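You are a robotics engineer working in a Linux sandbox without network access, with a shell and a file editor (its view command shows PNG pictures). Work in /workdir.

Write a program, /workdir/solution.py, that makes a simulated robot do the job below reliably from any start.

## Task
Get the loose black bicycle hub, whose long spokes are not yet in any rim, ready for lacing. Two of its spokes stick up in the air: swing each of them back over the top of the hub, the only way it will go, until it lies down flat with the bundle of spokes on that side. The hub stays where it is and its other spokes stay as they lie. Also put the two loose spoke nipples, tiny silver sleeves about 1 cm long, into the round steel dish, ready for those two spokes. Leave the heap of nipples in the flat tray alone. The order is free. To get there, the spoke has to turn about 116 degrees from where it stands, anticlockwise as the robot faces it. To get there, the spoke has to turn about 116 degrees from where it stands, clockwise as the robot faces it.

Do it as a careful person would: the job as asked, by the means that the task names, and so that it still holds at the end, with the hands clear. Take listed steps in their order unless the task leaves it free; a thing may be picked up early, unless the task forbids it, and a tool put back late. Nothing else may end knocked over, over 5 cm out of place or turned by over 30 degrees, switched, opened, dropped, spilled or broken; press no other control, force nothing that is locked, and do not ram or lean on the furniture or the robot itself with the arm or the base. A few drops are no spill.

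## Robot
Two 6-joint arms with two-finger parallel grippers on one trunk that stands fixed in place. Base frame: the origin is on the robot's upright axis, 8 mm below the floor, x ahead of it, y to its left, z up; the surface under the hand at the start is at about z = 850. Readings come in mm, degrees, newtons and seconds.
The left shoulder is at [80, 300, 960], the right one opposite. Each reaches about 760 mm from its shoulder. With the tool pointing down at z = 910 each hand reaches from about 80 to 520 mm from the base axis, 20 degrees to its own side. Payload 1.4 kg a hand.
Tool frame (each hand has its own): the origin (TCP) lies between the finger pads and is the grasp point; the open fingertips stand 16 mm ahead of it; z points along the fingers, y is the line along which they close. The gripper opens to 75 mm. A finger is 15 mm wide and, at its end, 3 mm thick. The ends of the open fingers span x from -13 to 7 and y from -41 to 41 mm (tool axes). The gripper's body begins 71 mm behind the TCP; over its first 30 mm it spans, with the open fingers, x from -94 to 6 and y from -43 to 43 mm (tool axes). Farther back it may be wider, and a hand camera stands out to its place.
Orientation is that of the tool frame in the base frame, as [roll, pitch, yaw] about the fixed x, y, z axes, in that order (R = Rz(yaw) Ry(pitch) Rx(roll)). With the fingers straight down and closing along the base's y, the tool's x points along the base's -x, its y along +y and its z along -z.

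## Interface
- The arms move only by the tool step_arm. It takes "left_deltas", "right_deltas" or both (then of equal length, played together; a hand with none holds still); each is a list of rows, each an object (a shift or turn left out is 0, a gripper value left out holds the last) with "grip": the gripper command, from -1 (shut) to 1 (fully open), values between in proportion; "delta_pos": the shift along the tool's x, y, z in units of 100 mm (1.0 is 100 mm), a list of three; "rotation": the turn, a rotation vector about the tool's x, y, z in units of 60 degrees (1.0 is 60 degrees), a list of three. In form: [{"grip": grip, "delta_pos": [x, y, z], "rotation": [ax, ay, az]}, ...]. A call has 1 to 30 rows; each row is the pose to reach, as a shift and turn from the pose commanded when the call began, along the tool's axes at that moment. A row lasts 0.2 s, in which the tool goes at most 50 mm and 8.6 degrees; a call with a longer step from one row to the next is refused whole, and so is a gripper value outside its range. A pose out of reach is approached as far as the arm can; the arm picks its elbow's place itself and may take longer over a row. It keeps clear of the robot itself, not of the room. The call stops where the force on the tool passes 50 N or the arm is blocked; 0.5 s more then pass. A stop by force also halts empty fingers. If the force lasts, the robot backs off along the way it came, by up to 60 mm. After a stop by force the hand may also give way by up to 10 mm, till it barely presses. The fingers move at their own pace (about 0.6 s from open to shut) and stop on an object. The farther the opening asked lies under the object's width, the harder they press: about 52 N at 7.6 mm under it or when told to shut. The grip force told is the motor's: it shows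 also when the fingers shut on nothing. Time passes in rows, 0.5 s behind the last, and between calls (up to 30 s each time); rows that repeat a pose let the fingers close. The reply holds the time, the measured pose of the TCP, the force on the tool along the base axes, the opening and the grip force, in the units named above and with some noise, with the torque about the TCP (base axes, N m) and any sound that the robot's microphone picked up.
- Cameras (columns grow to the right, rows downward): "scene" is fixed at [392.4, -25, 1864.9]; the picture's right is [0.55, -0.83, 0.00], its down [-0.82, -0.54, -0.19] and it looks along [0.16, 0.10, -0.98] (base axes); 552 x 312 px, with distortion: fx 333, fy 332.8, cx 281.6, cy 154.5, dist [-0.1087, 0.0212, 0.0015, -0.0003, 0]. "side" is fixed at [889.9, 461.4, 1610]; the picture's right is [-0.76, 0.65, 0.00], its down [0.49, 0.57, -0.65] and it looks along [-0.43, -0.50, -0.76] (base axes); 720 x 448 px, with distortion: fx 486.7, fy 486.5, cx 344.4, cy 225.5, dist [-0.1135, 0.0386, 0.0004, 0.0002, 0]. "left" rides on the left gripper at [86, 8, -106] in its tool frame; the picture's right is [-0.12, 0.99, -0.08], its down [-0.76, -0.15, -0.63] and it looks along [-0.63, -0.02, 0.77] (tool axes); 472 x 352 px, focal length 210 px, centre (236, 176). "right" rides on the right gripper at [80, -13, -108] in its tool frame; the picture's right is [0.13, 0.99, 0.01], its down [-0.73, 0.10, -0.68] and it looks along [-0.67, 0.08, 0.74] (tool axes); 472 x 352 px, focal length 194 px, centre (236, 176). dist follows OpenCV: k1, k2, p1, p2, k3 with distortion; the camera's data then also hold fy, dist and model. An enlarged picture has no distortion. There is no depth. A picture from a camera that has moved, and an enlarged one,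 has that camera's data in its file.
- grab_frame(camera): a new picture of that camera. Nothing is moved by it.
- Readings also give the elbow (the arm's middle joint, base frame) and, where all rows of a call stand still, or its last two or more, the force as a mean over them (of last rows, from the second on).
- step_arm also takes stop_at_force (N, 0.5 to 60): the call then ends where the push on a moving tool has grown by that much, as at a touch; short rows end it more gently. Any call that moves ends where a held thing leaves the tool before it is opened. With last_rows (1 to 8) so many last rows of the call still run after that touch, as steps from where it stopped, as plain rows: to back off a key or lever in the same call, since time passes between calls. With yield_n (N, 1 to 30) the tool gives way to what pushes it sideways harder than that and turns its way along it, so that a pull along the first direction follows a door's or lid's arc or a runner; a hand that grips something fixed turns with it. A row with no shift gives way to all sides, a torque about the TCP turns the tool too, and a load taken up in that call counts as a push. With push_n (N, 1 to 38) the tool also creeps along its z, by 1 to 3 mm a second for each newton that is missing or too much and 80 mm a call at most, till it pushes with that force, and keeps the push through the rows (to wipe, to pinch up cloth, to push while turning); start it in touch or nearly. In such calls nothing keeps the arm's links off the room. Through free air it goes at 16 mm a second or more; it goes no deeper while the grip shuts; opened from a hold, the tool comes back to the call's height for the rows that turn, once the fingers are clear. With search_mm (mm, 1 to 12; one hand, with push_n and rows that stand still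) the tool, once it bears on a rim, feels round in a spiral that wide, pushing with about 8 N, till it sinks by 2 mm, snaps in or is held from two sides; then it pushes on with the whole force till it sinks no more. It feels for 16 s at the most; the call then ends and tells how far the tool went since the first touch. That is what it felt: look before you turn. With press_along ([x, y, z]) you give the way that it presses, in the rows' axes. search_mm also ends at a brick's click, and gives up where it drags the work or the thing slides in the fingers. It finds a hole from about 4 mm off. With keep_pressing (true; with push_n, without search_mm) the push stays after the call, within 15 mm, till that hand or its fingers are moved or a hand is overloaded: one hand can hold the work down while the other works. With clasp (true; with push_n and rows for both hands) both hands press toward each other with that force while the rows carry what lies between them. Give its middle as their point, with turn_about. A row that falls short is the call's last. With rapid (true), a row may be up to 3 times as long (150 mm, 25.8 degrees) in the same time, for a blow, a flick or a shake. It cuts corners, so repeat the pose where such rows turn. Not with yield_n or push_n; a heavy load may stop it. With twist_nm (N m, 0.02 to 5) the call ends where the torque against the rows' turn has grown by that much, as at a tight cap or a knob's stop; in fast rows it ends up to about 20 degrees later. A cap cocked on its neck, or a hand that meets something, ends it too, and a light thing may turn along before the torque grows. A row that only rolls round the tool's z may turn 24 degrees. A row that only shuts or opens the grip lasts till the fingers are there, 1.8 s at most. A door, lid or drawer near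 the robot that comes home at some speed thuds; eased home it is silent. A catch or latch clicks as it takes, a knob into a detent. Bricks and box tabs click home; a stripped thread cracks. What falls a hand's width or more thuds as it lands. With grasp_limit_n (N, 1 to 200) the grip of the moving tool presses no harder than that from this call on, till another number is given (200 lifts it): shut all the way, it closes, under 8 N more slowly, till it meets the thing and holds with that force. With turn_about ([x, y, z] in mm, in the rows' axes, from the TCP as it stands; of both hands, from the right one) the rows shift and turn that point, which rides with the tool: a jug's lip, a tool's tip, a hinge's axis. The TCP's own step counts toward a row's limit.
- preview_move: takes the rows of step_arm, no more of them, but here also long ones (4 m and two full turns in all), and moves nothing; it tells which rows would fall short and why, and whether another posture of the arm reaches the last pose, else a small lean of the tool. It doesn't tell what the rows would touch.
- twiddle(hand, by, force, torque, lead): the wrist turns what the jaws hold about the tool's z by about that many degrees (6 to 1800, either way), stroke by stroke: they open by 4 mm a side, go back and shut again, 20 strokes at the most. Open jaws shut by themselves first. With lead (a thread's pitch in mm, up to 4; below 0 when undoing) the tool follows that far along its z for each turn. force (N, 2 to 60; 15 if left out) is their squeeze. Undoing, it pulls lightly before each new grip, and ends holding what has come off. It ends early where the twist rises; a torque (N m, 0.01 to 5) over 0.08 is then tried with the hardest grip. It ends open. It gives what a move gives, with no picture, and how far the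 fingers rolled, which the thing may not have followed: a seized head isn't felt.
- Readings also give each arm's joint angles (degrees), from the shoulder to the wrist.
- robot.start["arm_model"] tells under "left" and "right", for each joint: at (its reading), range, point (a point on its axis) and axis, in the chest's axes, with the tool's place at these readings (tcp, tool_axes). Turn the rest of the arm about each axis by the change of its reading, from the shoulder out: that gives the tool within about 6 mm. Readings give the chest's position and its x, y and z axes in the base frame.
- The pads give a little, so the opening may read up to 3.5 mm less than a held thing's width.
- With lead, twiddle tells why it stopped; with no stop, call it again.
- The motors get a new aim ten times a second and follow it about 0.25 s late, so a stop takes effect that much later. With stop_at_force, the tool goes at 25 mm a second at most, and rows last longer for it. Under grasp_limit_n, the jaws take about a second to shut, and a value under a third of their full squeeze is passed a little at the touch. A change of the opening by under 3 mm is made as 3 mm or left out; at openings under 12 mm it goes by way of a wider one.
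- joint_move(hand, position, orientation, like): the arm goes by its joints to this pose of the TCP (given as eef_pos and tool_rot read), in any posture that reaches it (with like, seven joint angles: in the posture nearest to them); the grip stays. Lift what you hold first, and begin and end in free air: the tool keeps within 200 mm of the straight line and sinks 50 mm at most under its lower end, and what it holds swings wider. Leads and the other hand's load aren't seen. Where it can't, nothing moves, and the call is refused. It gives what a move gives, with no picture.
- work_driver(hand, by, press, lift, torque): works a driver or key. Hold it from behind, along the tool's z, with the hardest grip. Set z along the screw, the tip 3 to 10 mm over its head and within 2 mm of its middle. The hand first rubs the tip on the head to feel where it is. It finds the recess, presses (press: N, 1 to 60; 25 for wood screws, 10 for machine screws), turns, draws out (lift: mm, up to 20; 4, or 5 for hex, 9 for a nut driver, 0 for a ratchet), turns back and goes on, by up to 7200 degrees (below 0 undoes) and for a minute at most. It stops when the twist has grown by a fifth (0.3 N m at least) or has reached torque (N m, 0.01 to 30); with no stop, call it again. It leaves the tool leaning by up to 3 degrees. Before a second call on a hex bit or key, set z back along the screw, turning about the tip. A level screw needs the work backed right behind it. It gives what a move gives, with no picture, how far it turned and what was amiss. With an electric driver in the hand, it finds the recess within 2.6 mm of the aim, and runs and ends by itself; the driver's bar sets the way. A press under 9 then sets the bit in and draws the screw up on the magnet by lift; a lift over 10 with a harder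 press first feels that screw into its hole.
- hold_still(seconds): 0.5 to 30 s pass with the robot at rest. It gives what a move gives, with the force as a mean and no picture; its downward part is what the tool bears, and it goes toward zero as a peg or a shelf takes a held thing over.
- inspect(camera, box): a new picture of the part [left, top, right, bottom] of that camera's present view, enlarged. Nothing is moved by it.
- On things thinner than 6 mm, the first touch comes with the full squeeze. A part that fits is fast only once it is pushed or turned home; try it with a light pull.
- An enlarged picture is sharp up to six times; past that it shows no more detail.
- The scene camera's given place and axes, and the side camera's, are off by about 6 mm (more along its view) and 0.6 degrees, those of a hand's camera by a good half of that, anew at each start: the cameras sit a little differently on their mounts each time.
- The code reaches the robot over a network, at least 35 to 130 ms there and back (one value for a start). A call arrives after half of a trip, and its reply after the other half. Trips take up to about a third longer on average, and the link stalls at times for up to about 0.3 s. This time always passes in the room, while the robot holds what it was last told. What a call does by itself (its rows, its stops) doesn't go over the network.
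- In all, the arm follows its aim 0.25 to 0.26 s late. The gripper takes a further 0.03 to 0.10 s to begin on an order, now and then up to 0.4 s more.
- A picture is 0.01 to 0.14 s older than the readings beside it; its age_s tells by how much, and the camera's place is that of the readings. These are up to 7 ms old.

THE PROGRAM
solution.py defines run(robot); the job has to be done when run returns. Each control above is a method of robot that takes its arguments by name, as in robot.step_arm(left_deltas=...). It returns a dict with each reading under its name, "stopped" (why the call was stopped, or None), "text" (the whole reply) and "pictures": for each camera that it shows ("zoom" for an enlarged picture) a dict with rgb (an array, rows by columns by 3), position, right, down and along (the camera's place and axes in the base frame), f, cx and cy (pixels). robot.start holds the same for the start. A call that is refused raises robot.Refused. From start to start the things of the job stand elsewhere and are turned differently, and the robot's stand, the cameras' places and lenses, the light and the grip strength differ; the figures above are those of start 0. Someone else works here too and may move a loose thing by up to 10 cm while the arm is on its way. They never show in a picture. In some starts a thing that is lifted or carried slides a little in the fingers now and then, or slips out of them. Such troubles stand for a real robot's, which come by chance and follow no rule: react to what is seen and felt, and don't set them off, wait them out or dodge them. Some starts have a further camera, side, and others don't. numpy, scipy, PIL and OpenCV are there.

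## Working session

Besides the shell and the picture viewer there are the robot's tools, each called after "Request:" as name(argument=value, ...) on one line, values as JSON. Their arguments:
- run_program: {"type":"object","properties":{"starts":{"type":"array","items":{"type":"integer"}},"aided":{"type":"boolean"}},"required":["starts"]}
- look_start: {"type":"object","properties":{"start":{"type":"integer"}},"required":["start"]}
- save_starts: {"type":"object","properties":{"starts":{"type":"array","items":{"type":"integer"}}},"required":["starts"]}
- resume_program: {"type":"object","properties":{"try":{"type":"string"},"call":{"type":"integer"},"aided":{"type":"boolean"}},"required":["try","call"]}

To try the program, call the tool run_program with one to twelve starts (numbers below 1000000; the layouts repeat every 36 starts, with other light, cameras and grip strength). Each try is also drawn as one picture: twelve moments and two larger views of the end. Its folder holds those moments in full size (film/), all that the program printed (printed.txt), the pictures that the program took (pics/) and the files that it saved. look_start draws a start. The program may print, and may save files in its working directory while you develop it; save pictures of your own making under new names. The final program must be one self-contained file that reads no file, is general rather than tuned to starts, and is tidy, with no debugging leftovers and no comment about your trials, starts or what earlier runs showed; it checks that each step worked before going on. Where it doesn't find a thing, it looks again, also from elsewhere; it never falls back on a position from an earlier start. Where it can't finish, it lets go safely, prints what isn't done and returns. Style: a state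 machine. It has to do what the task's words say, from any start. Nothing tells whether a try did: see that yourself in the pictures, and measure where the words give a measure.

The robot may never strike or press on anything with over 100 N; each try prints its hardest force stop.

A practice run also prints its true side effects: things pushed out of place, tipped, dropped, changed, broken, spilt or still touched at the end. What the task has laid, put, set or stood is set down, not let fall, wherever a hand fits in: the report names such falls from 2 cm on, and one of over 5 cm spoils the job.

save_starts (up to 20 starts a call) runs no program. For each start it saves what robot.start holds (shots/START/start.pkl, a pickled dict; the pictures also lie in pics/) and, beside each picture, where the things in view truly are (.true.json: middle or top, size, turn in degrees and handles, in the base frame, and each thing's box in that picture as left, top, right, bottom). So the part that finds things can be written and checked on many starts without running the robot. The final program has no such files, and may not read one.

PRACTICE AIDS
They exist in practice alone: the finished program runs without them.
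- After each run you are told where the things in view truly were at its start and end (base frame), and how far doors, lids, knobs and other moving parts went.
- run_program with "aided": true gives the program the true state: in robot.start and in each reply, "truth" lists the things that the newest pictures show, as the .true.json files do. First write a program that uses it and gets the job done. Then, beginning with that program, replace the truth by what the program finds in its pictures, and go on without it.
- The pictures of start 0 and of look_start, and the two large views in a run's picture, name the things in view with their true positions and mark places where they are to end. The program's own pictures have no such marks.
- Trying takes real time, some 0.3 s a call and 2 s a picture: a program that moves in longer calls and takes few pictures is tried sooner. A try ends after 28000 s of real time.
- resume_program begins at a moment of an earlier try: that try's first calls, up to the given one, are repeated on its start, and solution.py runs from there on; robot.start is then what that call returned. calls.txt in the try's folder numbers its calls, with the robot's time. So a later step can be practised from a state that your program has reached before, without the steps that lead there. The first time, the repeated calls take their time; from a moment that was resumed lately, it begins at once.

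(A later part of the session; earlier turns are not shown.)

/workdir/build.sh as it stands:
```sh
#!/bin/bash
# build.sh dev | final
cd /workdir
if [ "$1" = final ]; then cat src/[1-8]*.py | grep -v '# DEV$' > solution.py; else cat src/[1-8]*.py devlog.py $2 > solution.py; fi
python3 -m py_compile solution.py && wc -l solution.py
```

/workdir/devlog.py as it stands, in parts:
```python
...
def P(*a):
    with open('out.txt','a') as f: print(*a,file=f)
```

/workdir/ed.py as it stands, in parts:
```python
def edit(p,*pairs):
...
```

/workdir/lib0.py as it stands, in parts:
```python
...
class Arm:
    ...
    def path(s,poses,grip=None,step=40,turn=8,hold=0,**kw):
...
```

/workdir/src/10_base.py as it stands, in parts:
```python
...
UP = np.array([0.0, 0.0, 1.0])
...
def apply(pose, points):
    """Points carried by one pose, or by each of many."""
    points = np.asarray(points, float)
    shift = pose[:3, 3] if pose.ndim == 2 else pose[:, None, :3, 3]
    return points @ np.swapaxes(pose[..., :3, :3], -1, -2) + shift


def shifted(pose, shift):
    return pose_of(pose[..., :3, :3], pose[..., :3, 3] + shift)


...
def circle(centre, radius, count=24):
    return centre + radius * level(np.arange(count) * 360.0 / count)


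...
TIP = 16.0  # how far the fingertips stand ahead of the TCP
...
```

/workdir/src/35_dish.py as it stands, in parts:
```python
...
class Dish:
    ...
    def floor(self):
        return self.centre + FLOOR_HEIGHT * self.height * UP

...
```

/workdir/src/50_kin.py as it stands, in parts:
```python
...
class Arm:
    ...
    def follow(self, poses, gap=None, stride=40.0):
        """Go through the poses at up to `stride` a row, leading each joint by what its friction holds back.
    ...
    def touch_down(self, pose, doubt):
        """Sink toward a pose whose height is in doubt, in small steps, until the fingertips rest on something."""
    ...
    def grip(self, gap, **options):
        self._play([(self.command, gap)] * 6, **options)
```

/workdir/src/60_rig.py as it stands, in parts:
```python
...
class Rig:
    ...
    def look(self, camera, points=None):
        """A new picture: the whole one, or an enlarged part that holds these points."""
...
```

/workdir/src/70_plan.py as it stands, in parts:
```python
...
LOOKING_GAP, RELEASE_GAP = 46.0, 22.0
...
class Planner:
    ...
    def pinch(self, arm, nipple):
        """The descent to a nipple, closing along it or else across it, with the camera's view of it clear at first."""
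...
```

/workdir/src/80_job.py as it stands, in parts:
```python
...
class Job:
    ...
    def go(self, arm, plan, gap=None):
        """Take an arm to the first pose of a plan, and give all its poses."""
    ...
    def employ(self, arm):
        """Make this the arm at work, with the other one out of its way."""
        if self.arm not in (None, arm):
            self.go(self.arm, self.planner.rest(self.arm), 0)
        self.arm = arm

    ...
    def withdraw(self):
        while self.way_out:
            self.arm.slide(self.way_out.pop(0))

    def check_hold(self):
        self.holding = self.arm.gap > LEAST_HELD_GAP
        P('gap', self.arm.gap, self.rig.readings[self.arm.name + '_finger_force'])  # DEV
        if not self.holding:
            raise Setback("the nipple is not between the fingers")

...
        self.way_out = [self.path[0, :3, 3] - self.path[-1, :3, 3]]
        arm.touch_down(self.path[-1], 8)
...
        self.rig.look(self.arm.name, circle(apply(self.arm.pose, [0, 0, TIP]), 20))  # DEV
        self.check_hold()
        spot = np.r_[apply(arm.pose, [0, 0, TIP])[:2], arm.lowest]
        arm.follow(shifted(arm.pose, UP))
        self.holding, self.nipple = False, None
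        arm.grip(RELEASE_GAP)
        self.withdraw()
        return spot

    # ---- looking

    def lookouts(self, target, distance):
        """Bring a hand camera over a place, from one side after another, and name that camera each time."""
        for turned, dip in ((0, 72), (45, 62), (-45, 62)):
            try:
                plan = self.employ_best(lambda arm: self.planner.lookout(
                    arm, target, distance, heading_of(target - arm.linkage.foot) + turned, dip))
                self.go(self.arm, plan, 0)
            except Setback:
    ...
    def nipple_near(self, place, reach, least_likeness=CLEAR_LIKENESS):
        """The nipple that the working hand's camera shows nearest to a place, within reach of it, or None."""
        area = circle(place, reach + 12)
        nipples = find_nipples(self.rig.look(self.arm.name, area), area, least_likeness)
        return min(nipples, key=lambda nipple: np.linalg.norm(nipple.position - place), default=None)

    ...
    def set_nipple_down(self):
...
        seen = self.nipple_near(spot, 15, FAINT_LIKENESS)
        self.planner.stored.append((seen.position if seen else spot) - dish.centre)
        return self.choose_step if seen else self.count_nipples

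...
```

```bash
cd /workdir && cat src/60_rig.py src/70_plan.py devlog.py
```

```text
# ---------------------------------------------------------------- the robot and what it knows

class Rig:
    """The robot with its latest readings, its arms and its cameras."""

    def __init__(self, robot):
        self.robot = robot
        self.readings = dict(robot.start)
        self.arms = {name: Arm(self, name) for name in ("left", "right")}
        self.lenses = {name: View(name, picture) for name, picture in robot.start["pictures"].items()}
        self.fixed = [name for name in self.lenses if name not in self.arms]
        self.stated = {name: lens.pose if name in self.fixed else inverse(self.arms[name].reading) @ lens.pose
                       for name, lens in self.lenses.items()}
        self.surveyed = {name: self.stated[name] for name in self.fixed}

    def call(self, control, **arguments):
        try:
            reply = getattr(self.robot, control)(**arguments)
        except self.robot.Refused as refusal:
            raise Setback(f"{control} was refused: {refusal}") from refusal
        self.readings.update(reply)
        return reply

    def on_hand(self, arm):
        """The pose of an arm's camera in its tool frame."""
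        return shifted(self.stated[arm.name], arm.mount)

    def camera_pose(self, camera):
        if camera in self.fixed:
            return self.surveyed[camera]
        return self.arms[camera].pose @ self.on_hand(self.arms[camera])

    def view(self, camera, picture):
        view = View(camera, picture)
        view.pose = self.camera_pose(camera)
        cube = box_corners(*[(-1, 1)] * 3)
        view.hide(PLINTH[0] + PLINTH[1] * cube)
        for arm in self.arms.values():
            for part in gripper_parts(arm.gap):
                view.hide(apply(arm.pose, part))
            if arm.name != camera:
                for link in itertools.pairwise([arm.linkage.foot, *arm.chain, self.camera_pose(arm.name)[:3, 3]]):
                    view.hide(np.vstack([end + 35 * cube for end in link]))
        return view

    def look(self, camera, points=None):
        """A new picture: the whole one, or an enlarged part that holds these points."""
        if points is None:
            return self.view(camera, self.call("grab_frame", camera=camera)["pictures"][camera])
        lens = self.lenses[camera]
        pixels = np.clip(lens.pixels(apply(inverse(self.camera_pose(camera)), points)), 0, lens.size)
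        size = lens.size * np.clip((np.ptp(pixels, axis=0) / lens.size).max(), 1 / 6, 1)
        low = np.clip((pixels.min(0) + pixels.max(0) - size) / 2, 0, lens.size - size)
        box = [int(round(edge)) for edge in (*low, *(low + size))]
        return self.view(camera, self.call("inspect", camera=camera, box=box)["pictures"]["zoom"])


# A camera, its pose in the hub's frame, its arm's reading if it has one, and which of the hub's places it saw.
Sighting = namedtuple("Sighting", "camera seat reading place")


class Hub:
    """The hub's pose and scale, worked out from all sightings together with the errors of arms and cameras."""

    def __init__(self, rig):
        self.rig = rig
        self.pose, self.scale = None, 1.0
        self.raised = {spoke: (spoke.stop, spoke.splay) for spoke in SPOKES}  # angle and splay
        self.places = []  # x, y and heading for each place that the hub has lain at
        self.sightings = []

    @property
    def bench(self):
        return self.pose[2, 3] - AXLE_HEIGHT * self.scale

    @property
    def heading(self):
        return heading_of(self.pose[:, 0])

    def points(self, nominal):
        return apply(self.pose, self.scale * np.asarray(nominal, float))

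    def bench_in_front(self, spacing):
        """A grid over the bare bench on the robot's side of the hub's cloth, from its middle outward."""
        places = grid_round(np.array([-200.0, 0.0, -AXLE_HEIGHT]), 330, spacing)
        return self.points(places[(places[:, 0] < CLOTH_EDGE) & (places[:, 0] > -400)])

    def lines(self):
        return np.array([*BUNDLES, *([spoke.head, spoke.point(*stance)] for spoke, stance in self.raised.items())])

    def placing(self, view):
        placing = inverse(view.pose) @ self.pose
        return pose_of(placing[:3, :3], placing[:3, 3] / self.scale)

    def times_seen_by(self, camera):
        return sum(camera == sighting.camera for sighting in self.sightings)

    def match(self, view, good=GOOD_MATCH):
        """The hub's placing in a picture, looked for near its known place and then all over; None if not found."""
        if self.pose is None:
            matcher = HubMatcher(view, np.linalg.norm(view.origin - WORKSPACE.mean(0)), self.lines())
        else:
            rng, expected = np.random.default_rng(0), self.placing(view)
            matcher = HubMatcher(view, np.linalg.norm(expected[:3, 3]), self.lines())
            guesses = pose_of(turn(rng.normal(0, 3, (3000, 3))), rng.normal(0, 12, (3000, 3))) @ expected
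            placing, score = matcher.best(guesses, expected)
            P('track', view.camera, '%.2f' % score)  # DEV
            if score > good:
                return placing
        placing, score = matcher.best(matcher.guesses_anywhere())
        P('search', view.camera, '%.2f' % score)  # DEV
        return placing if score > good else None

    def add(self, view, placing):
        """Take in a sighting, and tell whether it shows that the hub was moved."""
        seen = view.pose @ pose_of(placing[:3, :3], placing[:3, 3] * self.scale)
        arm = self.rig.arms.get(view.camera)
        moved, seat = False, inverse(placing)
        if self.places:
            marks = [[0, -200, 0], [0, 200, 0]]
            shift = view.pixels(apply(placing, marks)) - view.pixels(apply(self.placing(view), marks))
            doubt = (25 if arm else 8) if self.times_seen_by(view.camera) else 150
            moved = np.linalg.norm(shift, axis=1).mean() > doubt * view.px_per_mm(seen[:3, 3])
            P('shift %.1f' % (np.linalg.norm(shift, axis=1).mean() / view.px_per_mm(seen[:3, 3])))  # DEV
        if moved or not self.places:
            self.pose = seen
            self.places.append([*seen[:2, 3], self.heading])
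        place = len(self.places) - 1
        if not any(old.camera == view.camera and old.place == place and np.linalg.norm((old.seat - seat)[:, 3]) < 50
                   for old in self.sightings):
            self.sightings.append(Sighting(view.camera, seat, arm and arm.reading, place))
            self._solve()
        P('hub', moved, self.pose[:3, 3], '%.1f %.3f' % (self.heading, self.scale), arm and arm.errors)  # DEV
        return moved

    def _solve(self):
        rig = self.rig

        def unpack(x):
            poses = [pose_of(turn(heading * UP), [a, b, x[0]]) for a, b, heading in x[20:].reshape(-1, 3)]
            cameras = [poses[place] @ pose_of(seat[:3, :3], seat[:3, 3] * x[1] / 100)
                       for _, seat, _, place in self.sightings]
            return dict(zip(rig.arms, x[2:20].reshape(2, 9))), poses, cameras

        def misfit(x):
            errors, _, cameras = unpack(x)
            terms = [[(x[1] - 97) / 8]]
            for name, arm in rig.arms.items():
                terms += [errors[name][:6] / JOINT_DOUBT, (arm.corrected(arm.home, errors[name]) - arm.home)[:3, 3] / 3]
            for (camera, _, reading, _), pose in zip(self.sightings, cameras):
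                if reading is None:
                    terms.append(step_between(rig.stated[camera], pose) / np.repeat([0.35, 5.0], 3))
                else:
                    arm = rig.arms[camera]
                    terms.append(step_between(arm.corrected(reading, errors[camera]), pose @ inverse(rig.on_hand(arm)))
                                 / np.repeat([0.6, 3.0], 3))
            return np.concatenate(terms)

        x = least_squares(misfit, np.r_[self.pose[2, 3], 100 * self.scale,
                                        np.ravel([arm.errors for arm in rig.arms.values()]), np.ravel(self.places)],
                          loss="soft_l1", f_scale=1.5, ftol=1e-5).x
        errors, poses, cameras = unpack(x)
        self.pose, self.scale, self.places = poses[-1], x[1] / 100, x[20:].reshape(-1, 3).tolist()
        for name, arm in rig.arms.items():
            arm.errors = errors[name]
        for (camera, _, reading, _), pose in zip(self.sightings, cameras):
            if reading is None:
                rig.surveyed[camera] = pose


# ---------------------------------------------------------------- planning

SAFE_DISTANCE = 35.0
LEAST_MARGIN, GOOD_MARGIN = 2.0, 15.0  # to a joint's limit
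CLUTTER_HEIGHT = 50.0  # what lies about on the bench may be moved at any time, so routes stay above it
CAGE_DEPTH, LEAST_CAGE_DEPTH = 22.0, 13.0  # how far behind the fingertips the spoke rides
OPEN_CAGE, NARROW_CAGE = 56.0, 13.0
LAYING_REACH = 235.0
LOOKING_GAP, RELEASE_GAP = 46.0, 22.0
PINCHES = ((0, 0), (180, 0), (90, 4), (-90, 4))  # how the fingers may close to a nipple's axis, and at what cost
RIM_CLEARANCE = 18.0
LOW_WORK = ("bench", "clutter")  # what a hand that works down on the bench need not keep clear of


def hand_outline(gap, camera):
    """Spheres (x, y, z, radius) along the edges of the fingers and round the palm, the camera and its boom."""
    z = np.array([16, 8, 0, -10, -20, -30, -40, -46, -52, -66, -85])
    levels, *profile = np.transpose(FINGER_SECTIONS)
    back, front, thick = (np.interp(-z, -levels, values) for values in profile)
    fingers = [np.c_[x, side * np.minimum(gap / 2 + thick, 60), z, 0 * z]
               for x in (back, (back + front) / 2, front) for side in (-1, 1)]
    boom = np.c_[np.linspace([-44, 0, -110], apply(camera, [0, 0, -12]), 6), [38, 8, 8, 8, 8, 22]]
    return np.vstack(fingers + [boom])


def downward(heading, tilt, lean):
    """The axes of a tool that points down and closes along a heading, tilted forward and leaning sideways."""
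    tilt, lean = np.clip(tilt, -22, 30), np.clip(lean, -15, 15)[..., None]
    return tool_axes(pointing(heading - 90, 90 - tilt) * cos(lean) + level(heading) * sin(lean), level(heading))


def distance_to_line(points, start, end):
    share = np.clip(dot(points - start, end - start) / dot(end - start, end - start), 0, 1)
    return np.linalg.norm(points - start - share[..., None] * (end - start), axis=-1)


class Planner:
    """Chooses poses and routes that the arms reach and that keep clear of everything known."""

    def __init__(self, rig, hub):
        self.rig, self.hub = rig, hub
        self.dish = None
        self.stored = []  # where the nipples in the dish lie, from its centre
        self.arms = list(rig.arms.values())  # those that count as being in the way
        self.rng = np.random.default_rng(0)

    @contextmanager
    def one_arm_only(self):
        arms, self.arms = self.arms, []
        try:
            yield
        finally:
            self.arms = arms

    def _distances(self, arm, points):
        """How far the points are from each thing."""
        hub, dish = self.hub, self.dish
        yield "plinth", np.linalg.norm(np.maximum(np.abs(points - PLINTH[0]) - PLINTH[1], 0), axis=-1)
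        for other in self.arms:
            if other is not arm:
                for link, radius in zip(itertools.pairwise(other.chain), (55, 80, 110)):
                    yield "arm", distance_to_line(points, *link) - radius
        if hub.pose is None:
            yield "unknown", points[..., 2] - WORKSPACE[1, 2]
            return
        yield "bench", points[..., 2] - hub.bench
        yield "clutter", points[..., 2] - hub.bench - CLUTTER_HEIGHT
        x, y, z = np.moveaxis(apply(inverse(hub.pose), points) / hub.scale, -1, 0)
        out = ramp(np.abs(y), HOLE_RADIUS, SPOKE_LENGTH)
        yield "bundles", hub.scale * np.max([z - FLANGE_RADIUS + 55 * out, np.abs(y) - SPOKE_LENGTH - HOLE_RADIUS,
                                             0.9 * (np.abs(x) - 40 - 125 * out)], axis=0)
        yield "axle", distance_to_line(points, *hub.points([[-80, 0, 0], [80, 0, 0]])) - 11
        for spoke, stance in hub.raised.items():
            yield spoke, distance_to_line(points, *hub.points([spoke.head, spoke.point(*stance)]))
        if dish:
            own = points - dish.centre
            section = np.stack([np.hypot(own[..., 0], own[..., 1]), own[..., 2]], -1)
            wall = np.array([[FLOOR_RADIUS * dish.radius, 0], [dish.radius, dish.height]])
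            yield "dish", distance_to_line(section, *wall) - RIM_BEAD
            for place in self.stored:
                yield "nipple", np.linalg.norm(own - place, axis=-1) - 7

    def _nearest(self, arm, points, ignoring):
        return np.min([distance for name, distance in self._distances(arm, points) if name not in ignoring], axis=0)

    def clearance(self, arm, poses, gap, ignoring=()):
        """How far the arm stays from everything, for each of these tool poses."""
        flat, hand = poses.reshape(-1, 4, 4), hand_outline(gap, self.rig.on_hand(arm))
        elbow, wrist, knuckle = arm.linkage.skeleton(arm.linkage.joints(flat))[0]
        links = np.stack([knuckle, *np.linspace(wrist, elbow, 4)], 1)
        points, radii = np.hstack([apply(flat, hand[:, :3]), links]), np.r_[hand[:, 3], 55, 45, 40, 40, 45]
        return (self._nearest(arm, points, ignoring) - radii).min(-1).reshape(poses.shape[:-2])

    def choose(self, arm, build, wish, leeway, room):
        """Settings as near the wish as keep the poses built from them in reach and clear of things.

        `room` tells what share of the wanted clearance poses have. Returns the poses and what speaks
        against them, which is infinite if they are not safe.
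        """
        def judge(changes):
            poses = build(*(wish + changes * leeway).T[..., None])
            margin, share = arm.margin(poses), room(poses)
            faults = np.c_[changes, np.maximum(GOOD_MARGIN - margin, 0) / 3, 16 * np.maximum(1 - share, 0)]
            return faults, poses, (margin > LEAST_MARGIN).all(-1) & (share > 0.5).all(-1)

        def slopes(change):
            faults = judge(change + 0.02 * np.eye(len(wish) + 1, len(wish)))[0]
            return (faults[:-1] - faults[-1]).T / 0.02

        samples = self.rng.normal(size=(150, len(wish))) * np.linspace(0, 3, 150)[:, None]
        fits = [least_squares(lambda change: judge(change[None])[0][0], start, slopes, ftol=0.003, max_nfev=25)
                for start in samples[np.argsort(np.linalg.norm(judge(samples)[0], axis=1))[:3]]]
        faults, poses, safe = (result[0] for result in judge(min(fits, key=lambda fit: fit.cost).x[None]))
        return poses, faults @ faults if safe else np.inf

    def route(self, arm, goal, gap):
        """A curve through the joint angles from here to the goal, as direct as safety allows."""
        start, end = arm.linkage.joints(np.array([arm.pose, goal]))
        share = np.linspace(0, 1, int(np.clip(np.abs((end - start) * [3, 3, 2, 1.5, 1, 1]).max() / 6, 5, 40)))[:, None]
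        for spread in np.linspace(0, 70, 300):
            detour = spread * self.rng.normal(size=6)
            poses = arm.linkage.pose(start + share * (end - start) + 2 * share * (1 - share) * detour)
            margin, clearance = arm.margin(poses), self.clearance(arm, poses, gap)
            gone = np.r_[0, np.linalg.norm(np.diff(poses[:, :3, 3], axis=0), axis=1).cumsum()]
            needed = np.minimum(clearance[0] + 0.2 * gone, clearance[-1] + 0.2 * (gone[-1] - gone)) - 3
            if (clearance > np.minimum(needed, SAFE_DISTANCE)).all() and margin.min() >= min(2, *margin[[0, -1]]):
                return poses[1:]
        raise Setback(f"the {arm.name} hand has no safe route")

    def rest(self, arm):
        """A pose high up and out of the way."""
        def build(heading, lift):
            return arm.linkage.pose(np.stack(np.broadcast_arrays(heading, lift, 95, 75, 0, 0), -1))

        return self.choose(arm, build, [25 * arm.side, -30], [20, 8],
                           lambda poses: self.clearance(arm, poses, WIDEST_GAP) / (3 * SAFE_DISTANCE))

    def lookout(self, arm, target, distance, heading, dip, roll=0.0):
        """A pose whose camera sees the target past the fingers, as nearly as may be in the wished way."""
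        def build(distance, heading, dip, roll):
            sight = pointing(heading, dip)
            axes = tool_axes(sight, level(heading + 90)) @ turn(roll * UP)[:, None] @ turn([0, 18, 0])
            return pose_of(axes, target - distance[..., None] * sight - axes @ self.rig.on_hand(arm)[:3, 3])

        return self.choose(arm, build, [distance, heading, dip, roll], [25, 12, 6, 20],
                           lambda poses: self.clearance(arm, poses, OPEN_CAGE) / (2 * SAFE_DISTANCE))

    def sweep(self, arm, spoke):
        """The poses that carry a spoke over the hub, loosely between the fingers.

        The spoke can also tip along the axle. So until it is well past upright, the fingers keep their
        place on it, and slant as little as the arm allows toward the side it would slip off to.
        """
        first, first_splay = self.hub.raised[spoke]

        def build(reach, depth, first_angle, last_angle, *leans):
            first_angle = np.clip(first_angle, first - 3.5, first + 3.5)
            angle = first_angle + (last_angle - first_angle) * np.linspace(0, 1, 24)
            rising, sinking = ramp(angle, first_angle, 12), ramp(angle, 40, last_angle)
            depth = np.clip(depth + CAGE_DEPTH * rising, LEAST_CAGE_DEPTH, CAGE_DEPTH)[..., None]
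            slant, tilt = (a + (b - a) * rising + (c - b) * sinking for a, b, c in (leans[:3], leans[3:]))
            tilt = np.clip(tilt, -20, 35)[..., None]
            reach = np.minimum(reach + (LAYING_REACH - reach) * ramp(angle, 20, 65), LAYING_REACH)
            splay = first_splay + (-1.5 - first_splay) * ramp(rising, 0.1, 0.7)
            along = spoke.direction(angle, splay)
            across = (spoke.direction(angle, splay + 90) * cos(slant)[..., None]
                      + spoke.direction(angle + 90, 0.0) * sin(slant)[..., None])
            axes = self.hub.pose[:3, :3] @ tool_axes(across * cos(tilt) + along * sin(tilt), np.cross(along, across))
            caged = self.hub.points(spoke.point(angle, splay, reach))
            return pose_of(axes, caged + 6 * axes[..., 0] + (depth - TIP) * axes[..., 2])

        def room(poses):
            return self.clearance(arm, poses, NARROW_CAGE, (spoke, "clutter")) / np.r_[[20] * 22, 15, 10]

        return self.choose(arm, build, [220, CAGE_DEPTH, first, 87, 5, 0, 32, 0, 0, 8],
                           [40, 2.5, 1.5, 2, 9, 8, 6, 15, 15, 15], room)

    def sweep_strain(self, arm, spoke):
        """How badly an arm suits a spoke, supposing that the other one makes room."""
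        with self.one_arm_only():
            poses, cost = self.sweep(arm, spoke)
        return cost, -arm.margin(poses).min()

    def _descent(self, axes, place):
        """Poses from above the dish's rim straight down to where a nipple at this place is between the fingertips."""
        toward_lower_corner = np.clip(-6 * axes[..., 2:, 0], -2.5, 2.5) * axes[..., 0]
        position = place + toward_lower_corner + NIPPLE_RADIUS * UP - (TIP - NIPPLE_RADIUS) * axes[..., 2]
        rise = self.dish.centre[2] + self.dish.height + RIM_CLEARANCE - place[..., 2:]
        return pose_of(axes, position + np.linspace(1, 0, 4)[:, None] * rise * UP)

    def pinch(self, arm, nipple):
        """The descent to a nipple, closing along it or else across it, with the camera's view of it clear at first."""
        def build(heading, tilt, lean):
            return self._descent(downward(heading, tilt, lean), nipple.position)

        def room(poses):
            camera = apply(poses[:, 0], [self.rig.on_hand(arm)[:3, 3]])
            sight = nipple.position + (camera - nipple.position) * np.linspace(0.1, 0.6, 15)[:, None]
            return np.c_[self.clearance(arm, poses[:, :1], LOOKING_GAP, LOW_WORK) / 12,
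                         self.clearance(arm, poses[:, 1:], nipple.opening(wished), LOW_WORK) / 12,
                         self._nearest(arm, sight, LOW_WORK).min(-1) / 10]

        plans = []
        for turned, reluctance in PINCHES:
            wished = nipple.heading + turned
            poses, cost = self.choose(arm, build, [wished, 0, 0], [4, 8, 2], room)
            plans.append((poses, cost + reluctance + (wrap(wished - heading_of(arm.pose[:, 1])) / 120) ** 2))
        return min(plans, key=lambda plan: plan[1])

    def deposit(self, arm):
        """The descent to a free spot on the dish's floor, on the side that the hand comes from."""
        dish = self.dish

        def build(x, y, heading, tilt, lean):
            offset = np.stack([x, y, 0 * x], -1)
            offset /= np.maximum(1, np.linalg.norm(offset, axis=-1, keepdims=True) / (0.55 * dish.radius))
            return self._descent(downward(heading, tilt, lean), dish.floor + offset)

        spot = 0.3 * dish.radius * unit((arm.pose[:3, 3] - dish.centre)[:2])
        return self.choose(arm, build, [*spot, heading_of(arm.pose[:, 1]), 0, 0], [8, 8, 25, 8, 3],
                           lambda poses: self.clearance(arm, poses, RELEASE_GAP, LOW_WORK) / 16)

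import pickle
class Log:
    def __init__(s,robot):
        s.r=robot; s.log=[('start',{},robot.start)]; s.start=robot.start; s.Refused=robot.Refused
    def __getattr__(s,n):
        def f(**k):
            r=getattr(s.r,n)(**k); s.log.append((n,k,r)); return r
        return f
    def save(s): pickle.dump(s.log,open('log.pkl','wb'))
np.set_printoptions(precision=1,suppress=True,linewidth=220)
def P(*a):
    with open('out.txt','a') as f: print(*a,file=f)
```

```bash
cd /workdir && cat ed.py && cat > e.py <<'EOF'
from ed import edit
edit('80_job.py',
('''    # ---- looking
''','''    def set_down(self):
        """Lower the held nipple along the planned path until it rests, let go, rise, and tell where it was left."""
        arm = self.arm
        self.way_out = [self.path[0, :3, 3] - self.path[-1, :3, 3]]
        arm.touch_down(self.path[-1], 8)
        P('floor', '%.1f' % (arm.lowest - self.planner.dish.floor[2]))  # DEV
        self.rig.look(self.arm.name, circle(apply(self.arm.pose, [0, 0, TIP]), 20))  # DEV
        self.check_hold()
        spot = np.r_[apply(arm.pose, [0, 0, TIP])[:2], arm.lowest]
        arm.follow(shifted(arm.pose, UP))
        self.holding, self.nipple = False, None
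        arm.grip(RELEASE_GAP)
        self.withdraw()
        return spot

    # ---- looking
'''),
(('''        arm, dish = self.arm, self.planner.dish
        self.way_out = [self.path[0''','''        seen = self.nipple_near(spot, 15'''),'''        dish, spot = self.planner.dish, self.set_down()
'''),
('''        self.withdraw()
        self.employ(None)
''','''        self.withdraw()
        if self.holding:
            self.path = self.go(self.arm, self.planner.pinch(self.arm, self.nipple))
            self.set_down()
        self.employ(None)
'''))
EOF
python3 e.py && ./build.sh dev && grep -n "def set_nipple_down" -A8 src/80_job.py
```

```text
def edit(p,*pairs):
    p='/workdir/src/'+p; s=open(p).read()
    for a,b in pairs:
        if isinstance(a,tuple):
            i=s.index(a[0]); j=s.index(a[1],i) if a[1] else len(s); s=s[:i]+b+s[j:]
        else:
            assert s.count(a)==1,(p,a,s.count(a)); s=s.replace(a,b)
    open(p,'w').write(s)
1602 solution.py
351:    def set_nipple_down(self):
352-        dish, spot = self.planner.dish, self.set_down()
353-        seen = self.nipple_near(spot, 15, FAINT_LIKENESS)
354-        self.planner.stored.append((seen.position if seen else spot) - dish.centre)
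355-        return self.choose_step if seen else self.count_nipples
356-
357-    def count_nipples(self):
358-        planner, seen = self.planner, []
359-        for camera in self.lookouts(planner.dish.floor, 330):
```

Request:
run_program(starts=[0,3,17,29], aided=true)

```text
start 0: the program ran to its end; ended at 277 s after 157 calls; force stops 0; side effects: none; picture: runs/010_start0/film.png
truly, at the start (base frame, mm): spoke middle [748.0, 11.0, 1011.0], turned to -131.8 degrees (shut -132.0, open 132.0); spoke middle [703.0, 97.0, 1003.0], turned to 131.8 degrees (shut -132.0, open 132.0); spoke nipple middle [525.0, -56.0, 853.0], turned -93.0 degrees; steel parts dish middle [465.0, 55.0, 875.0], turned 72.0 degrees; spoke middle [634.0, 191.0, 877.0], turned to 61.4 degrees (shut -132.0, open 132.0); spoke middle [651.0, 206.0, 870.0], turned to 17.8 degrees (shut -132.0, open 132.0); spoke middle [674.0, 209.0, 862.0], turned to -25.9 degrees (shut -132.0, open 132.0); spoke middle [694.0, 198.0, 859.0], turned to -68.9 degrees (shut -132.0, open 132.0); spoke middle [644.0, -106.0, 877.0], turned to -60.9 degrees (shut -132.0, open 132.0); spoke middle [654.0, -118.0, 870.0], turned to -17.7 degrees (shut -132.0, open 132.0); rear axle nut middle [420.0, -620.0, 855.0], turned -74.0 degrees; spoke middle [633.0, -85.0, 880.0], turned to -102.4 degrees (shut -132.0, open 132.0); spoke middle [708.0, 204.0, 861.0], turned to -48.1 degrees (shut -132.0, open 132.0); spoke middle [665.0, -119.0, 863.0], turned to 26.2 degrees (shut -132.0, open 132.0); spoke middle [712.0, 212.0, 868.0], turned to -5.2 degrees (shut -132.0, open 132.0); spoke middle [705.0, 189.0, 858.0], turned to -89.2 degrees (shut -132.0, open 132.0)
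truly, at the end (base frame, mm): spoke middle [765.0, 208.0, 866.0], turned to -15.8 degrees (shut -132.0, open 132.0); spoke middle [698.0, -124.0, 868.0], turned to 4.9 degrees (shut -132.0, open 132.0); spoke nipple middle [464.0, 48.0, 869.0], turned -72.0 degrees; steel parts dish middle [465.0, 55.0, 875.0], turned 72.0 degrees; spoke nipple middle [477.0, 80.0, 869.0], turned -98.0 degrees; rear axle nut middle [420.0, -620.0, 855.0], turned -74.0 degrees; front axle nut middle [398.0, -739.0, 855.0], turned -65.0 degrees
truly, parts that move: spoke turns from -132 (shut) to 132 (open) degrees: -131.8 at the start, -131.8 to -131.8 on the way, -131.8 at the end; spoke turns from -132 (shut) to 132 (open) degrees: 131.8 at the start, 131.8 to 131.8 on the way, 131.8 at the end; spoke turns from -132 (shut) to 132 (open) degrees: 61.4 at the start, 61.4 to 61.4 on the way, 61.4 at the end; spoke turns from -132 (shut) to 132 (open) degrees: 17.8 at the start, 17.8 to 17.8 on the way, 17.8 at the end; spoke turns from -132 (shut) to 132 (open) degrees: -25.9 at the start, -25.9 to -25.9 on the way, -25.9 at the end; spoke turns from -132 (shut) to 132 (open) degrees: -68.9 at the start, -68.9 to -68.9 on the way, -68.9 at the end; spoke turns from -132 (shut) to 132 (open) degrees: -60.9 at the start, -60.9 to -60.9 on the way, -60.9 at the end; spoke turns from -132 (shut) to 132 (open) degrees: -17.7 at the start, -17.7 to -17.7 on the way, -17.7 at the end
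Both spokes lie flat and both nipples are in the dish.

start 3: the program ran to its end; ended at 310 s after 189 calls; force stops 0; side effects: none; picture: runs/010_start3/film.png
truly, at the start (base frame, mm): spoke middle [723.0, -43.0, 1003.0], turned to -131.8 degrees (shut -132.0, open 132.0); spoke middle [668.0, 35.0, 996.0], turned to 131.8 degrees (shut -132.0, open 132.0); spoke nipple middle [512.0, -138.0, 847.0], turned -86.0 degrees; steel parts dish middle [451.0, 1.0, 868.0], turned -73.0 degrees; spoke middle [588.0, 119.0, 871.0], turned to 61.4 degrees (shut -132.0, open 132.0); spoke middle [603.0, 137.0, 864.0], turned to 17.7 degrees (shut -132.0, open 132.0); spoke middle [622.0, -152.0, 874.0], turned to -102.4 degrees (shut -132.0, open 132.0); spoke middle [635.0, -171.0, 871.0], turned to -60.9 degrees (shut -132.0, open 132.0); spoke middle [625.0, 142.0, 856.0], turned to -25.9 degrees (shut -132.0, open 132.0); spoke middle [647.0, -182.0, 864.0], turned to -17.8 degrees (shut -132.0, open 132.0); spoke middle [658.0, -182.0, 857.0], turned to 26.2 degrees (shut -132.0, open 132.0); spoke middle [646.0, 133.0, 853.0], turned to -68.9 degrees (shut -132.0, open 132.0); spoke middle [662.0, 149.0, 862.0], turned to -5.2 degrees (shut -132.0, open 132.0); spoke middle [659.0, 142.0, 855.0], turned to -48.1 degrees (shut -132.0, open 132.0); tiny yellow leaf middle [625.0, 499.0, 845.0], turned -117.0 degrees; spoke middle [665.0, 146.0, 870.0], turned to 38.1 degrees (shut -132.0, open 132.0)
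truly, at the end (base frame, mm): spoke middle [718.0, 153.0, 860.0], turned to -15.8 degrees (shut -132.0, open 132.0); spoke middle [686.0, -183.0, 862.0], turned to 4.8 degrees (shut -132.0, open 132.0); spoke nipple middle [455.0, -27.0, 862.0], turned -82.0 degrees; steel parts dish middle [451.0, 1.0, 868.0], turned -73.0 degrees; spoke nipple middle [453.0, 27.0, 862.0], turned -90.0 degrees
truly, parts that move: spoke turns from -132 (shut) to 132 (open) degrees: -131.8 at the start, -131.8 to -131.8 on the way, -131.8 at the end; spoke turns from -132 (shut) to 132 (open) degrees: 131.8 at the start, 131.8 to 131.8 on the way, 131.8 at the end; spoke turns from -132 (shut) to 132 (open) degrees: 61.4 at the start, 61.4 to 61.4 on the way, 61.4 at the end; spoke turns from -132 (shut) to 132 (open) degrees: 17.7 at the start, 17.7 to 17.7 on the way, 17.7 at the end; spoke turns from -132 (shut) to 132 (open) degrees: -102.4 at the start, -102.4 to -102.4 on the way, -102.4 at the end; spoke turns from -132 (shut) to 132 (open) degrees: -60.9 at the start, -60.9 to -60.9 on the way, -60.9 at the end; spoke turns from -132 (shut) to 132 (open) degrees: -25.9 at the start, -25.9 to -25.9 on the way, -25.9 at the end; spoke turns from -132 (shut) to 132 (open) degrees: -17.8 at the start, -17.9 to -17.8 on the way, -17.9 at the end
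Both spokes lie flat and both nipples are in the dish.

start 17: the program ran to its end; ended at 373 s after 526 calls; force stops 0; side effects: none; picture: runs/010_start17/film.png
truly, at the start (base frame, mm): spoke middle [459.0, 383.0, 891.0], turned to -131.8 degrees (shut -132.0, open 132.0); spoke middle [377.0, 409.0, 884.0], turned to 131.8 degrees (shut -132.0, open 132.0); steel parts dish middle [230.0, 229.0, 768.0], turned -120.0 degrees; spoke nipple middle [232.0, 364.0, 750.0], turned -48.0 degrees; spoke middle [274.0, 424.0, 772.0], turned to 61.5 degrees (shut -132.0, open 132.0); spoke middle [324.0, 478.0, 775.0], turned to 80.3 degrees (shut -132.0, open 132.0); spoke middle [275.0, 445.0, 765.0], turned to 17.8 degrees (shut -132.0, open 132.0); spoke middle [314.0, 486.0, 771.0], turned to 38.1 degrees (shut -132.0, open 132.0); spoke middle [288.0, 461.0, 758.0], turned to -25.9 degrees (shut -132.0, open 132.0); spoke middle [310.0, 487.0, 763.0], turned to -5.2 degrees (shut -132.0, open 132.0); spoke middle [344.0, 501.0, 775.0], turned to 69.9 degrees (shut -132.0, open 132.0); spoke middle [307.0, 467.0, 755.0], turned to -68.9 degrees (shut -132.0, open 132.0); spoke middle [312.0, 480.0, 757.0], turned to -48.1 degrees (shut -132.0, open 132.0); spoke middle [320.0, 468.0, 755.0], turned to -89.2 degrees (shut -132.0, open 132.0); spoke middle [340.0, 511.0, 769.0], turned to 27.3 degrees (shut -132.0, open 132.0); spoked rear hub middle [425.0, 389.0, 778.0], turned -48.0 degrees
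truly, at the end (base frame, mm): spoke middle [349.0, 521.0, 762.0], turned to -15.8 degrees (shut -132.0, open 132.0); spoke middle [507.0, 261.0, 764.0], turned to 4.9 degrees (shut -132.0, open 132.0); spoke nipple middle [252.0, 222.0, 764.0], turned -22.0 degrees; steel parts dish middle [229.0, 229.0, 768.0], turned -120.0 degrees; spoke nipple middle [224.0, 246.0, 764.0], turned -67.0 degrees; spoke middle [274.0, 424.0, 772.0], turned to 61.7 degrees (shut -132.0, open 132.0); spoke middle [275.0, 445.0, 766.0], turned to 18.0 degrees (shut -132.0, open 132.0); spoke middle [324.0, 478.0, 776.0], turned to 80.5 degrees (shut -132.0, open 132.0); spoke middle [314.0, 486.0, 771.0], turned to 38.3 degrees (shut -132.0, open 132.0); spoke middle [288.0, 461.0, 758.0], turned to -25.6 degrees (shut -132.0, open 132.0); spoke middle [344.0, 501.0, 775.0], turned to 70.2 degrees (shut -132.0, open 132.0); spoke middle [310.0, 487.0, 764.0], turned to -4.9 degrees (shut -132.0, open 132.0); spoke middle [307.0, 467.0, 756.0], turned to -68.7 degrees (shut -132.0, open 132.0); spoke middle [312.0, 480.0, 757.0], turned to -47.8 degrees (shut -132.0, open 132.0); spoke middle [320.0, 468.0, 755.0], turned to -88.9 degrees (shut -132.0, open 132.0); spoked rear hub middle [425.0, 389.0, 779.0], turned -48.0 degrees
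truly, parts that move: spoke turns from -132 (shut) to 132 (open) degrees: -131.8 at the start, -131.8 to -131.8 on the way, -131.8 at the end; spoke turns from -132 (shut) to 132 (open) degrees: 131.8 at the start, 4.9 to 131.8 on the way, 4.9 at the end; spoke turns from -132 (shut) to 132 (open) degrees: 61.5 at the start, 61.5 to 61.5 on the way, 61.5 at the end; spoke turns from -132 (shut) to 132 (open) degrees: 80.3 at the start, 80.3 to 80.5 on the way, 80.5 at the end; spoke turns from -132 (shut) to 132 (open) degrees: 17.8 at the start, 17.8 to 17.8 on the way, 17.8 at the end; spoke turns from -132 (shut) to 132 (open) degrees: 38.1 at the start, 38.1 to 38.1 on the way, 38.1 at the end; spoke turns from -132 (shut) to 132 (open) degrees: -25.9 at the start, -25.9 to -25.9 on the way, -25.9 at the end; spoke turns from -132 (shut) to 132 (open) degrees: -5.2 at the start, -5.2 to -5.2 on the way, -5.2 at the end
Setback: joint_move was refused: it found no way there; nothing moved.
Setback: joint_move was refused: it found no way there; nothing moved.
Setback: joint_move was refused: it found no way there; nothing moved.
Setback: joint_move was refused: it found no way there; nothing moved.
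Setback: joint_move was refused: it found no way there; nothing moved.
Setback: joint_move was refused: it found no way there; nothing moved.
Setback: joint_move was refused: it found no way there; nothing moved.
Setback: joint_move was refused: it found no way there; nothing moved.
Setback: joint_move was refused: it found no way there; nothing moved.
Setback: joint_move was refused: it found no way there; nothing moved.
Setback: joint_move was refused: it found no way there; nothing moved.
Setback: joint_move was refused: it found no way there; nothing moved.
Setback: joint_move was refused: it found no way there; nothing moved.
Setback: joint_move was refused: it found no way there; nothing moved.
Setback: joint_move was refused: it found no way there; nothing moved.
Setback: joint_move was refused: it found no way there; nothing moved.
Both spokes lie flat and both nipples are in the dish.

start 29: the program ran to its end; ended at 267 s after 401 calls; force stops 0; side effects: none; picture: runs/010_start29/film.png
truly, at the start (base frame, mm): spoke middle [614.0, -100.0, 992.0], turned to -131.8 degrees (shut -132.0, open 132.0); spoke middle [571.0, -14.0, 985.0], turned to 131.8 degrees (shut -132.0, open 132.0); spoke nipple middle [391.0, -160.0, 836.0], turned -95.0 degrees; steel parts dish middle [320.0, 107.0, 855.0], turned 177.0 degrees; spoke nipple middle [422.0, 94.0, 836.0], turned -95.0 degrees; spoke middle [507.0, -212.0, 860.0], turned to -60.9 degrees (shut -132.0, open 132.0); spoke middle [517.0, -225.0, 853.0], turned to -17.7 degrees (shut -132.0, open 132.0); spoke middle [497.0, -192.0, 863.0], turned to -102.4 degrees (shut -132.0, open 132.0); spoke middle [528.0, -226.0, 847.0], turned to 26.2 degrees (shut -132.0, open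 132.0); spoke middle [542.0, -215.0, 842.0], turned to 68.7 degrees (shut -132.0, open 132.0); spoke middle [551.0, -223.0, 844.0], turned to 47.8 degrees (shut -132.0, open 132.0); spoke middle [558.0, -228.0, 859.0], turned to -38.3 degrees (shut -132.0, open 132.0); spoke middle [563.0, -214.0, 865.0], turned to -80.5 degrees (shut -132.0, open 132.0); spoke middle [599.0, -228.0, 861.0], turned to -49.0 degrees (shut -132.0, open 132.0); spoke middle [601.0, -235.0, 853.0], turned to -5.9 degrees (shut -132.0, open 132.0); spoke middle [597.0, -213.0, 865.0], turned to -90.7 degrees (shut -132.0, open 132.0)
truly, at the end (base frame, mm): spoke middle [632.0, 95.0, 850.0], turned to -15.8 degrees (shut -132.0, open 132.0); spoke middle [551.0, -231.0, 852.0], turned to 4.9 degrees (shut -132.0, open 132.0); spoke nipple middle [329.0, 81.0, 850.0], turned -89.0 degrees; steel parts dish middle [320.0, 107.0, 855.0], turned 177.0 degrees; spoke nipple middle [422.0, 94.0, 836.0], turned -95.0 degrees; spoke middle [507.0, -212.0, 861.0], turned to -61.0 degrees (shut -132.0, open 132.0); spoke middle [497.0, -192.0, 864.0], turned to -102.5 degrees (shut -132.0, open 132.0); spoke middle [517.0, -225.0, 854.0], turned to -17.8 degrees (shut -132.0, open 132.0); spoke middle [528.0, -226.0, 847.0], turned to 26.1 degrees (shut -132.0, open 132.0); reflector bag middle [542.0, -589.0, 867.0], turned -95.0 degrees; spoke middle [558.0, -228.0, 860.0], turned to -38.4 degrees (shut -132.0, open 132.0); spoke middle [542.0, -215.0, 842.0], turned to 68.6 degrees (shut -132.0, open 132.0); spoke middle [551.0, -223.0, 845.0], turned to 47.7 degrees (shut -132.0, open 132.0); spoke middle [563.0, -214.0, 865.0], turned to -80.6 degrees (shut -132.0, open 132.0); spoke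 nipple middle [457.0, 686.0, 841.0], turned 171.0 degrees; spoke middle [599.0, -228.0, 861.0], turned to -49.1 degrees (shut -132.0, open 132.0)
truly, parts that move: spoke turns from -132 (shut) to 132 (open) degrees: -131.8 at the start, -131.8 to -131.8 on the way, -131.8 at the end; spoke turns from -132 (shut) to 132 (open) degrees: 131.8 at the start, 4.9 to 131.8 on the way, 4.9 at the end; spoke turns from -132 (shut) to 132 (open) degrees: -60.9 at the start, -60.9 to -60.9 on the way, -60.9 at the end; spoke turns from -132 (shut) to 132 (open) degrees: -17.7 at the start, -17.7 to -17.7 on the way, -17.7 at the end; spoke turns from -132 (shut) to 132 (open) degrees: -102.4 at the start, -102.4 to -102.4 on the way, -102.4 at the end; spoke turns from -132 (shut) to 132 (open) degrees: 26.2 at the start, 26.1 to 26.2 on the way, 26.1 at the end; spoke turns from -132 (shut) to 132 (open) degrees: 68.7 at the start, 68.7 to 68.7 on the way, 68.7 at the end; spoke turns from -132 (shut) to 132 (open) degrees: 47.8 at the start, 47.8 to 47.8 on the way, 47.8 at the end
Setback: neither hand can get there safely.
Setback: neither hand can get there safely.
Setback: neither hand can get there safely.
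Setback: neither hand can get there safely.
Setback: neither hand can get there safely.
Setback: neither hand can get there safely.
Setback: neither hand can get there safely.
Setback: neither hand can get there safely.
Setback: neither hand can get there safely.
Setback: neither hand can get there safely.
Setback: neither hand can get there safely.
Setback: neither hand can get there safely.
Setback: neither hand can get there safely.
Setback: neither hand can get there safely.
Setback: neither hand can get there safely.
Setback: neither hand can get there safely.
Setback: neither hand can get there safely.
Setback: neither hand can get there safely.
Setback: neither hand can get there safely.
Setback: neither hand can get there safely.
Setback: neither hand can get there safely.
Setback: neither hand can get there safely.
Setback: neither hand can get there safely.
Setback: neither hand can get there safely.
Setback: neither hand can get there safely.
Not done: only 0 of the 2 nipples were seen in the dish.
```

```bash
cd /workdir && grep -v '^  step' runs/010_start29/out.txt | sed -n 1,400p | awk '/STATE find_nipple/{f=1} f' | head -90
```

```text
STATE find_nipple 123 call 64
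patch scene [ 392.6 -162.1  838.9] [16.8  7.1] 0.084 0.84
STATE approach_nipple 123 call 72
go left 0.0 [ 275.2  400.6 1082.9] h115 [-40.   0.]
go right 0.0 [ 392.6 -162.1  914. ] h85 [-0.  0.]
dish right None
dish right None
dish scene ('0.50', array([322.3, 106.1, 836.1]), 79, 44)
patch right [ 388.6 -159.5  838.9] [14.9  7.5] 0.080 0.99
go right 0.0 [ 388.6 -159.5  914. ] h86 [-0.  0.]
dish right None
dish right None
dish scene ('0.50', array([322.3, 106.1, 836.1]), 79, 44)
patch right [ 389.1 -159.6  838.9] [14.4  7.6] 0.083 1.00
STATE straddle_nipple 146 call 84
patch right [ 389.5 -161.2  837.7] [14.7  8. ] 0.098 0.86
touch -1.2 (array([ 0.1, -2. ,  0. ]), 16)
STATE lift_nipple 161 call 97
gap 12.8 15.1
gap 12.6 14.9
STATE carry_nipple 167 call 100
go right 1.7 [324.4  81.1 913.7] h91 [-8.5  1.8]
gap 12.6 14.9
dish right ('0.32', array([320.8, 110.1, 836.1]), 79, 44)
STATE set_nipple_down 170 call 102
floor 3.3
gap 12.6 15.2
patch right [323.7  80.2 857.2] [14.4 12.1] 0.115 0.18
STATE choose_step 182 call 113
STATE find_nipple 182 call 113
patch scene [530.8 -45.4 838.9] [14.2  3.2] 0.065 0.36
STATE approach_nipple 182 call 123
SETBACK neither hand can get there safely
STATE back_off 182 call 123
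STATE choose_step 182 call 123
STATE find_nipple 182 call 123
patch scene [530.8 -45.1 838.9] [15.2  3.7] 0.080 0.43
STATE approach_nipple 182 call 134
SETBACK neither hand can get there safely
STATE back_off 182 call 134
STATE choose_step 182 call 134
STATE find_nipple 182 call 134
patch scene [530.8 -45.3 838.9] [15.4  3.7] 0.080 0.43
STATE approach_nipple 182 call 145
SETBACK neither hand can get there safely
STATE back_off 182 call 145
STATE choose_step 182 call 145
STATE find_nipple 182 call 145
patch scene [530.8 -45.3 838.9] [15.3  3.6] 0.080 0.42
STATE approach_nipple 182 call 156
SETBACK neither hand can get there safely
STATE back_off 182 call 156
STATE choose_step 182 call 156
STATE find_nipple 182 call 156
patch scene [530.8 -45.4 838.9] [15.5  3.6] 0.080 0.42
STATE approach_nipple 182 call 167
SETBACK neither hand can get there safely
STATE back_off 182 call 167
STATE choose_step 182 call 167
STATE find_nipple 182 call 167
patch scene [530.8 -45.3 838.9] [15.6  3.6] 0.081 0.41
STATE approach_nipple 182 call 178
SETBACK neither hand can get there safely
STATE back_off 182 call 178
STATE choose_step 182 call 178
STATE find_nipple 182 call 178
patch scene [530.8 -45.3 838.9] [15.3  3.7] 0.080 0.44
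STATE approach_nipple 182 call 189
SETBACK neither hand can get there safely
STATE back_off 182 call 189
STATE choose_step 182 call 189
STATE find_nipple 182 call 189
patch scene [530.7 -45.4 838.9] [15.4  3.7] 0.082 0.43
STATE approach_nipple 182 call 200
SETBACK neither hand can get there safely
STATE back_off 182 call 200
STATE choose_step 182 call 200
STATE find_nipple 182 call 200
patch scene [530.8 -45.3 838.9] [15.3  3.6] 0.079 0.42
STATE approach_nipple 182 call 211
SETBACK neither hand can get there safely
STATE back_off 182 call 211
STATE choose_step 182 call 211
STATE find_nipple 182 call 211
patch scene [530.8 -45.3 838.9] [15.5  3.6] 0.077 0.42
STATE approach_nipple 182 call 222
SETBACK neither hand can get there safely
STATE back_off 182 call 222
STATE choose_step 182 call 222
STATE find_nipple 182 call 222
```

```bash
cd /workdir && grep -v '^  step' runs/010_start17/out.txt | awk '/STATE find_nipple/{f=1} f' | head -70; grep -c . runs/010_start17/out.txt
```

```text
STATE find_nipple 116 call 59
patch scene [233.9 369.5 748. ] [15.   6.3] 0.105 0.91
patch scene [380.6 190.9 748. ] [15.3  6.6] 0.113 0.94
STATE approach_nipple 116 call 67
go left 0.0 [380.6 190.9 823.8] h132 [-0.  0.]
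dish left None
dish left None
dish scene None
dish scene None
dish side None
dish side None
patch left [377.1 187.5 748. ] [13.4  6.9] 0.085 0.96
go left 0.0 [377.1 187.5 823.8] h133 [-0. -0.]
dish left ('0.21', array([227.1, 228.2, 745.2]), 76, 45)
patch left [377.6 186.9 748. ] [13.4  7.1] 0.079 0.97
go left 0.0 [377.6 186.9 823.8] h134 [-0. -0.]
dish left ('0.21', array([227.4, 228.5, 745.2]), 76, 45)
patch left [377.9 187.3 748. ] [13.4  7.1] 0.081 0.97
STATE straddle_nipple 137 call 81
patch left [376.9 184.6 750.6] [12.4  7.3] 0.094 0.93
touch 2.6 (array([ 3.1, -0.6, -0. ]), 13)
patch left [376.6 184.6 750.6] [13.1  7.6] 0.087 0.94
touch 2.5 (array([-0.5, -1.3,  0. ]), 2)
STATE lift_nipple 160 call 101
gap 11.2 20.0
gap 11.2 19.8
STATE carry_nipple 165 call 104
go left 1.2 [251.3 221.  823.9] h159 [-0.9 -0.8]
gap 11.2 19.5
dish left ('0.25', array([226. , 234. , 745.2]), 76, 45)
STATE set_nipple_down 168 call 106
floor -1.3
gap 11.2 19.7
patch left [251.  222.4 761.9] [11.7  8.5] 0.123 0.74
STATE choose_step 184 call 120
STATE find_nipple 184 call 120
patch scene [233.9 369.4 748. ] [15.1  6.3] 0.106 0.91
STATE approach_nipple 184 call 131
go left 12.4 [233.4 371.8 823.6] h35 [-6.7 -4. ]
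SETBACK joint_move was refused: it found no way there; nothing moved
STATE back_off 192 call 132
STATE choose_step 192 call 132
STATE find_nipple 192 call 132
patch scene [286.3  50.6 748. ] [7.5 7.4] 0.137 0.21
patch scene [286.2  50.4 748. ] [7.5 7.3] 0.137 0.22
patch side [234.1 368.7 748. ] [15.6  8.1] 0.088 0.94
STATE approach_nipple 192 call 151
go left 13.6 [233.2 371.6 823.5] h37 [-8.4 -4.4]
SETBACK joint_move was refused: it found no way there; nothing moved
STATE back_off 198 call 152
STATE choose_step 198 call 152
STATE find_nipple 198 call 152
patch scene [286.4  50.6 748. ] [7.5 7.3] 0.143 0.21
patch scene [286.2  50.4 748. ] [7.6 7.3] 0.140 0.23
patch side [234.2 368.6 748. ] [16.1  7.9] 0.089 0.92
STATE approach_nipple 198 call 171
go left 16.9 [233.4 371.7 823.5] h39 [-8.6 -5.9]
SETBACK joint_move was refused: it found no way there; nothing moved
STATE back_off 205 call 172
STATE choose_step 205 call 172
STATE find_nipple 205 call 172
patch scene [286.4  50.6 748. ] [7.4 7.3] 0.142 0.21
patch scene [286.2  50.5 748. ] [7.4 7.2] 0.139 0.21
patch side [234.3 368.6 748. ] [15.9  8. ] 0.088 0.92
STATE approach_nipple 205 call 191
go left 15.3 [233.3 371.5 823.5] h37 [-8.5 -4.4]
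SETBACK joint_move was refused: it found no way there; nothing moved
STATE back_off 211 call 192
STATE choose_step 211 call 192
STATE find_nipple 211 call 192
380
```

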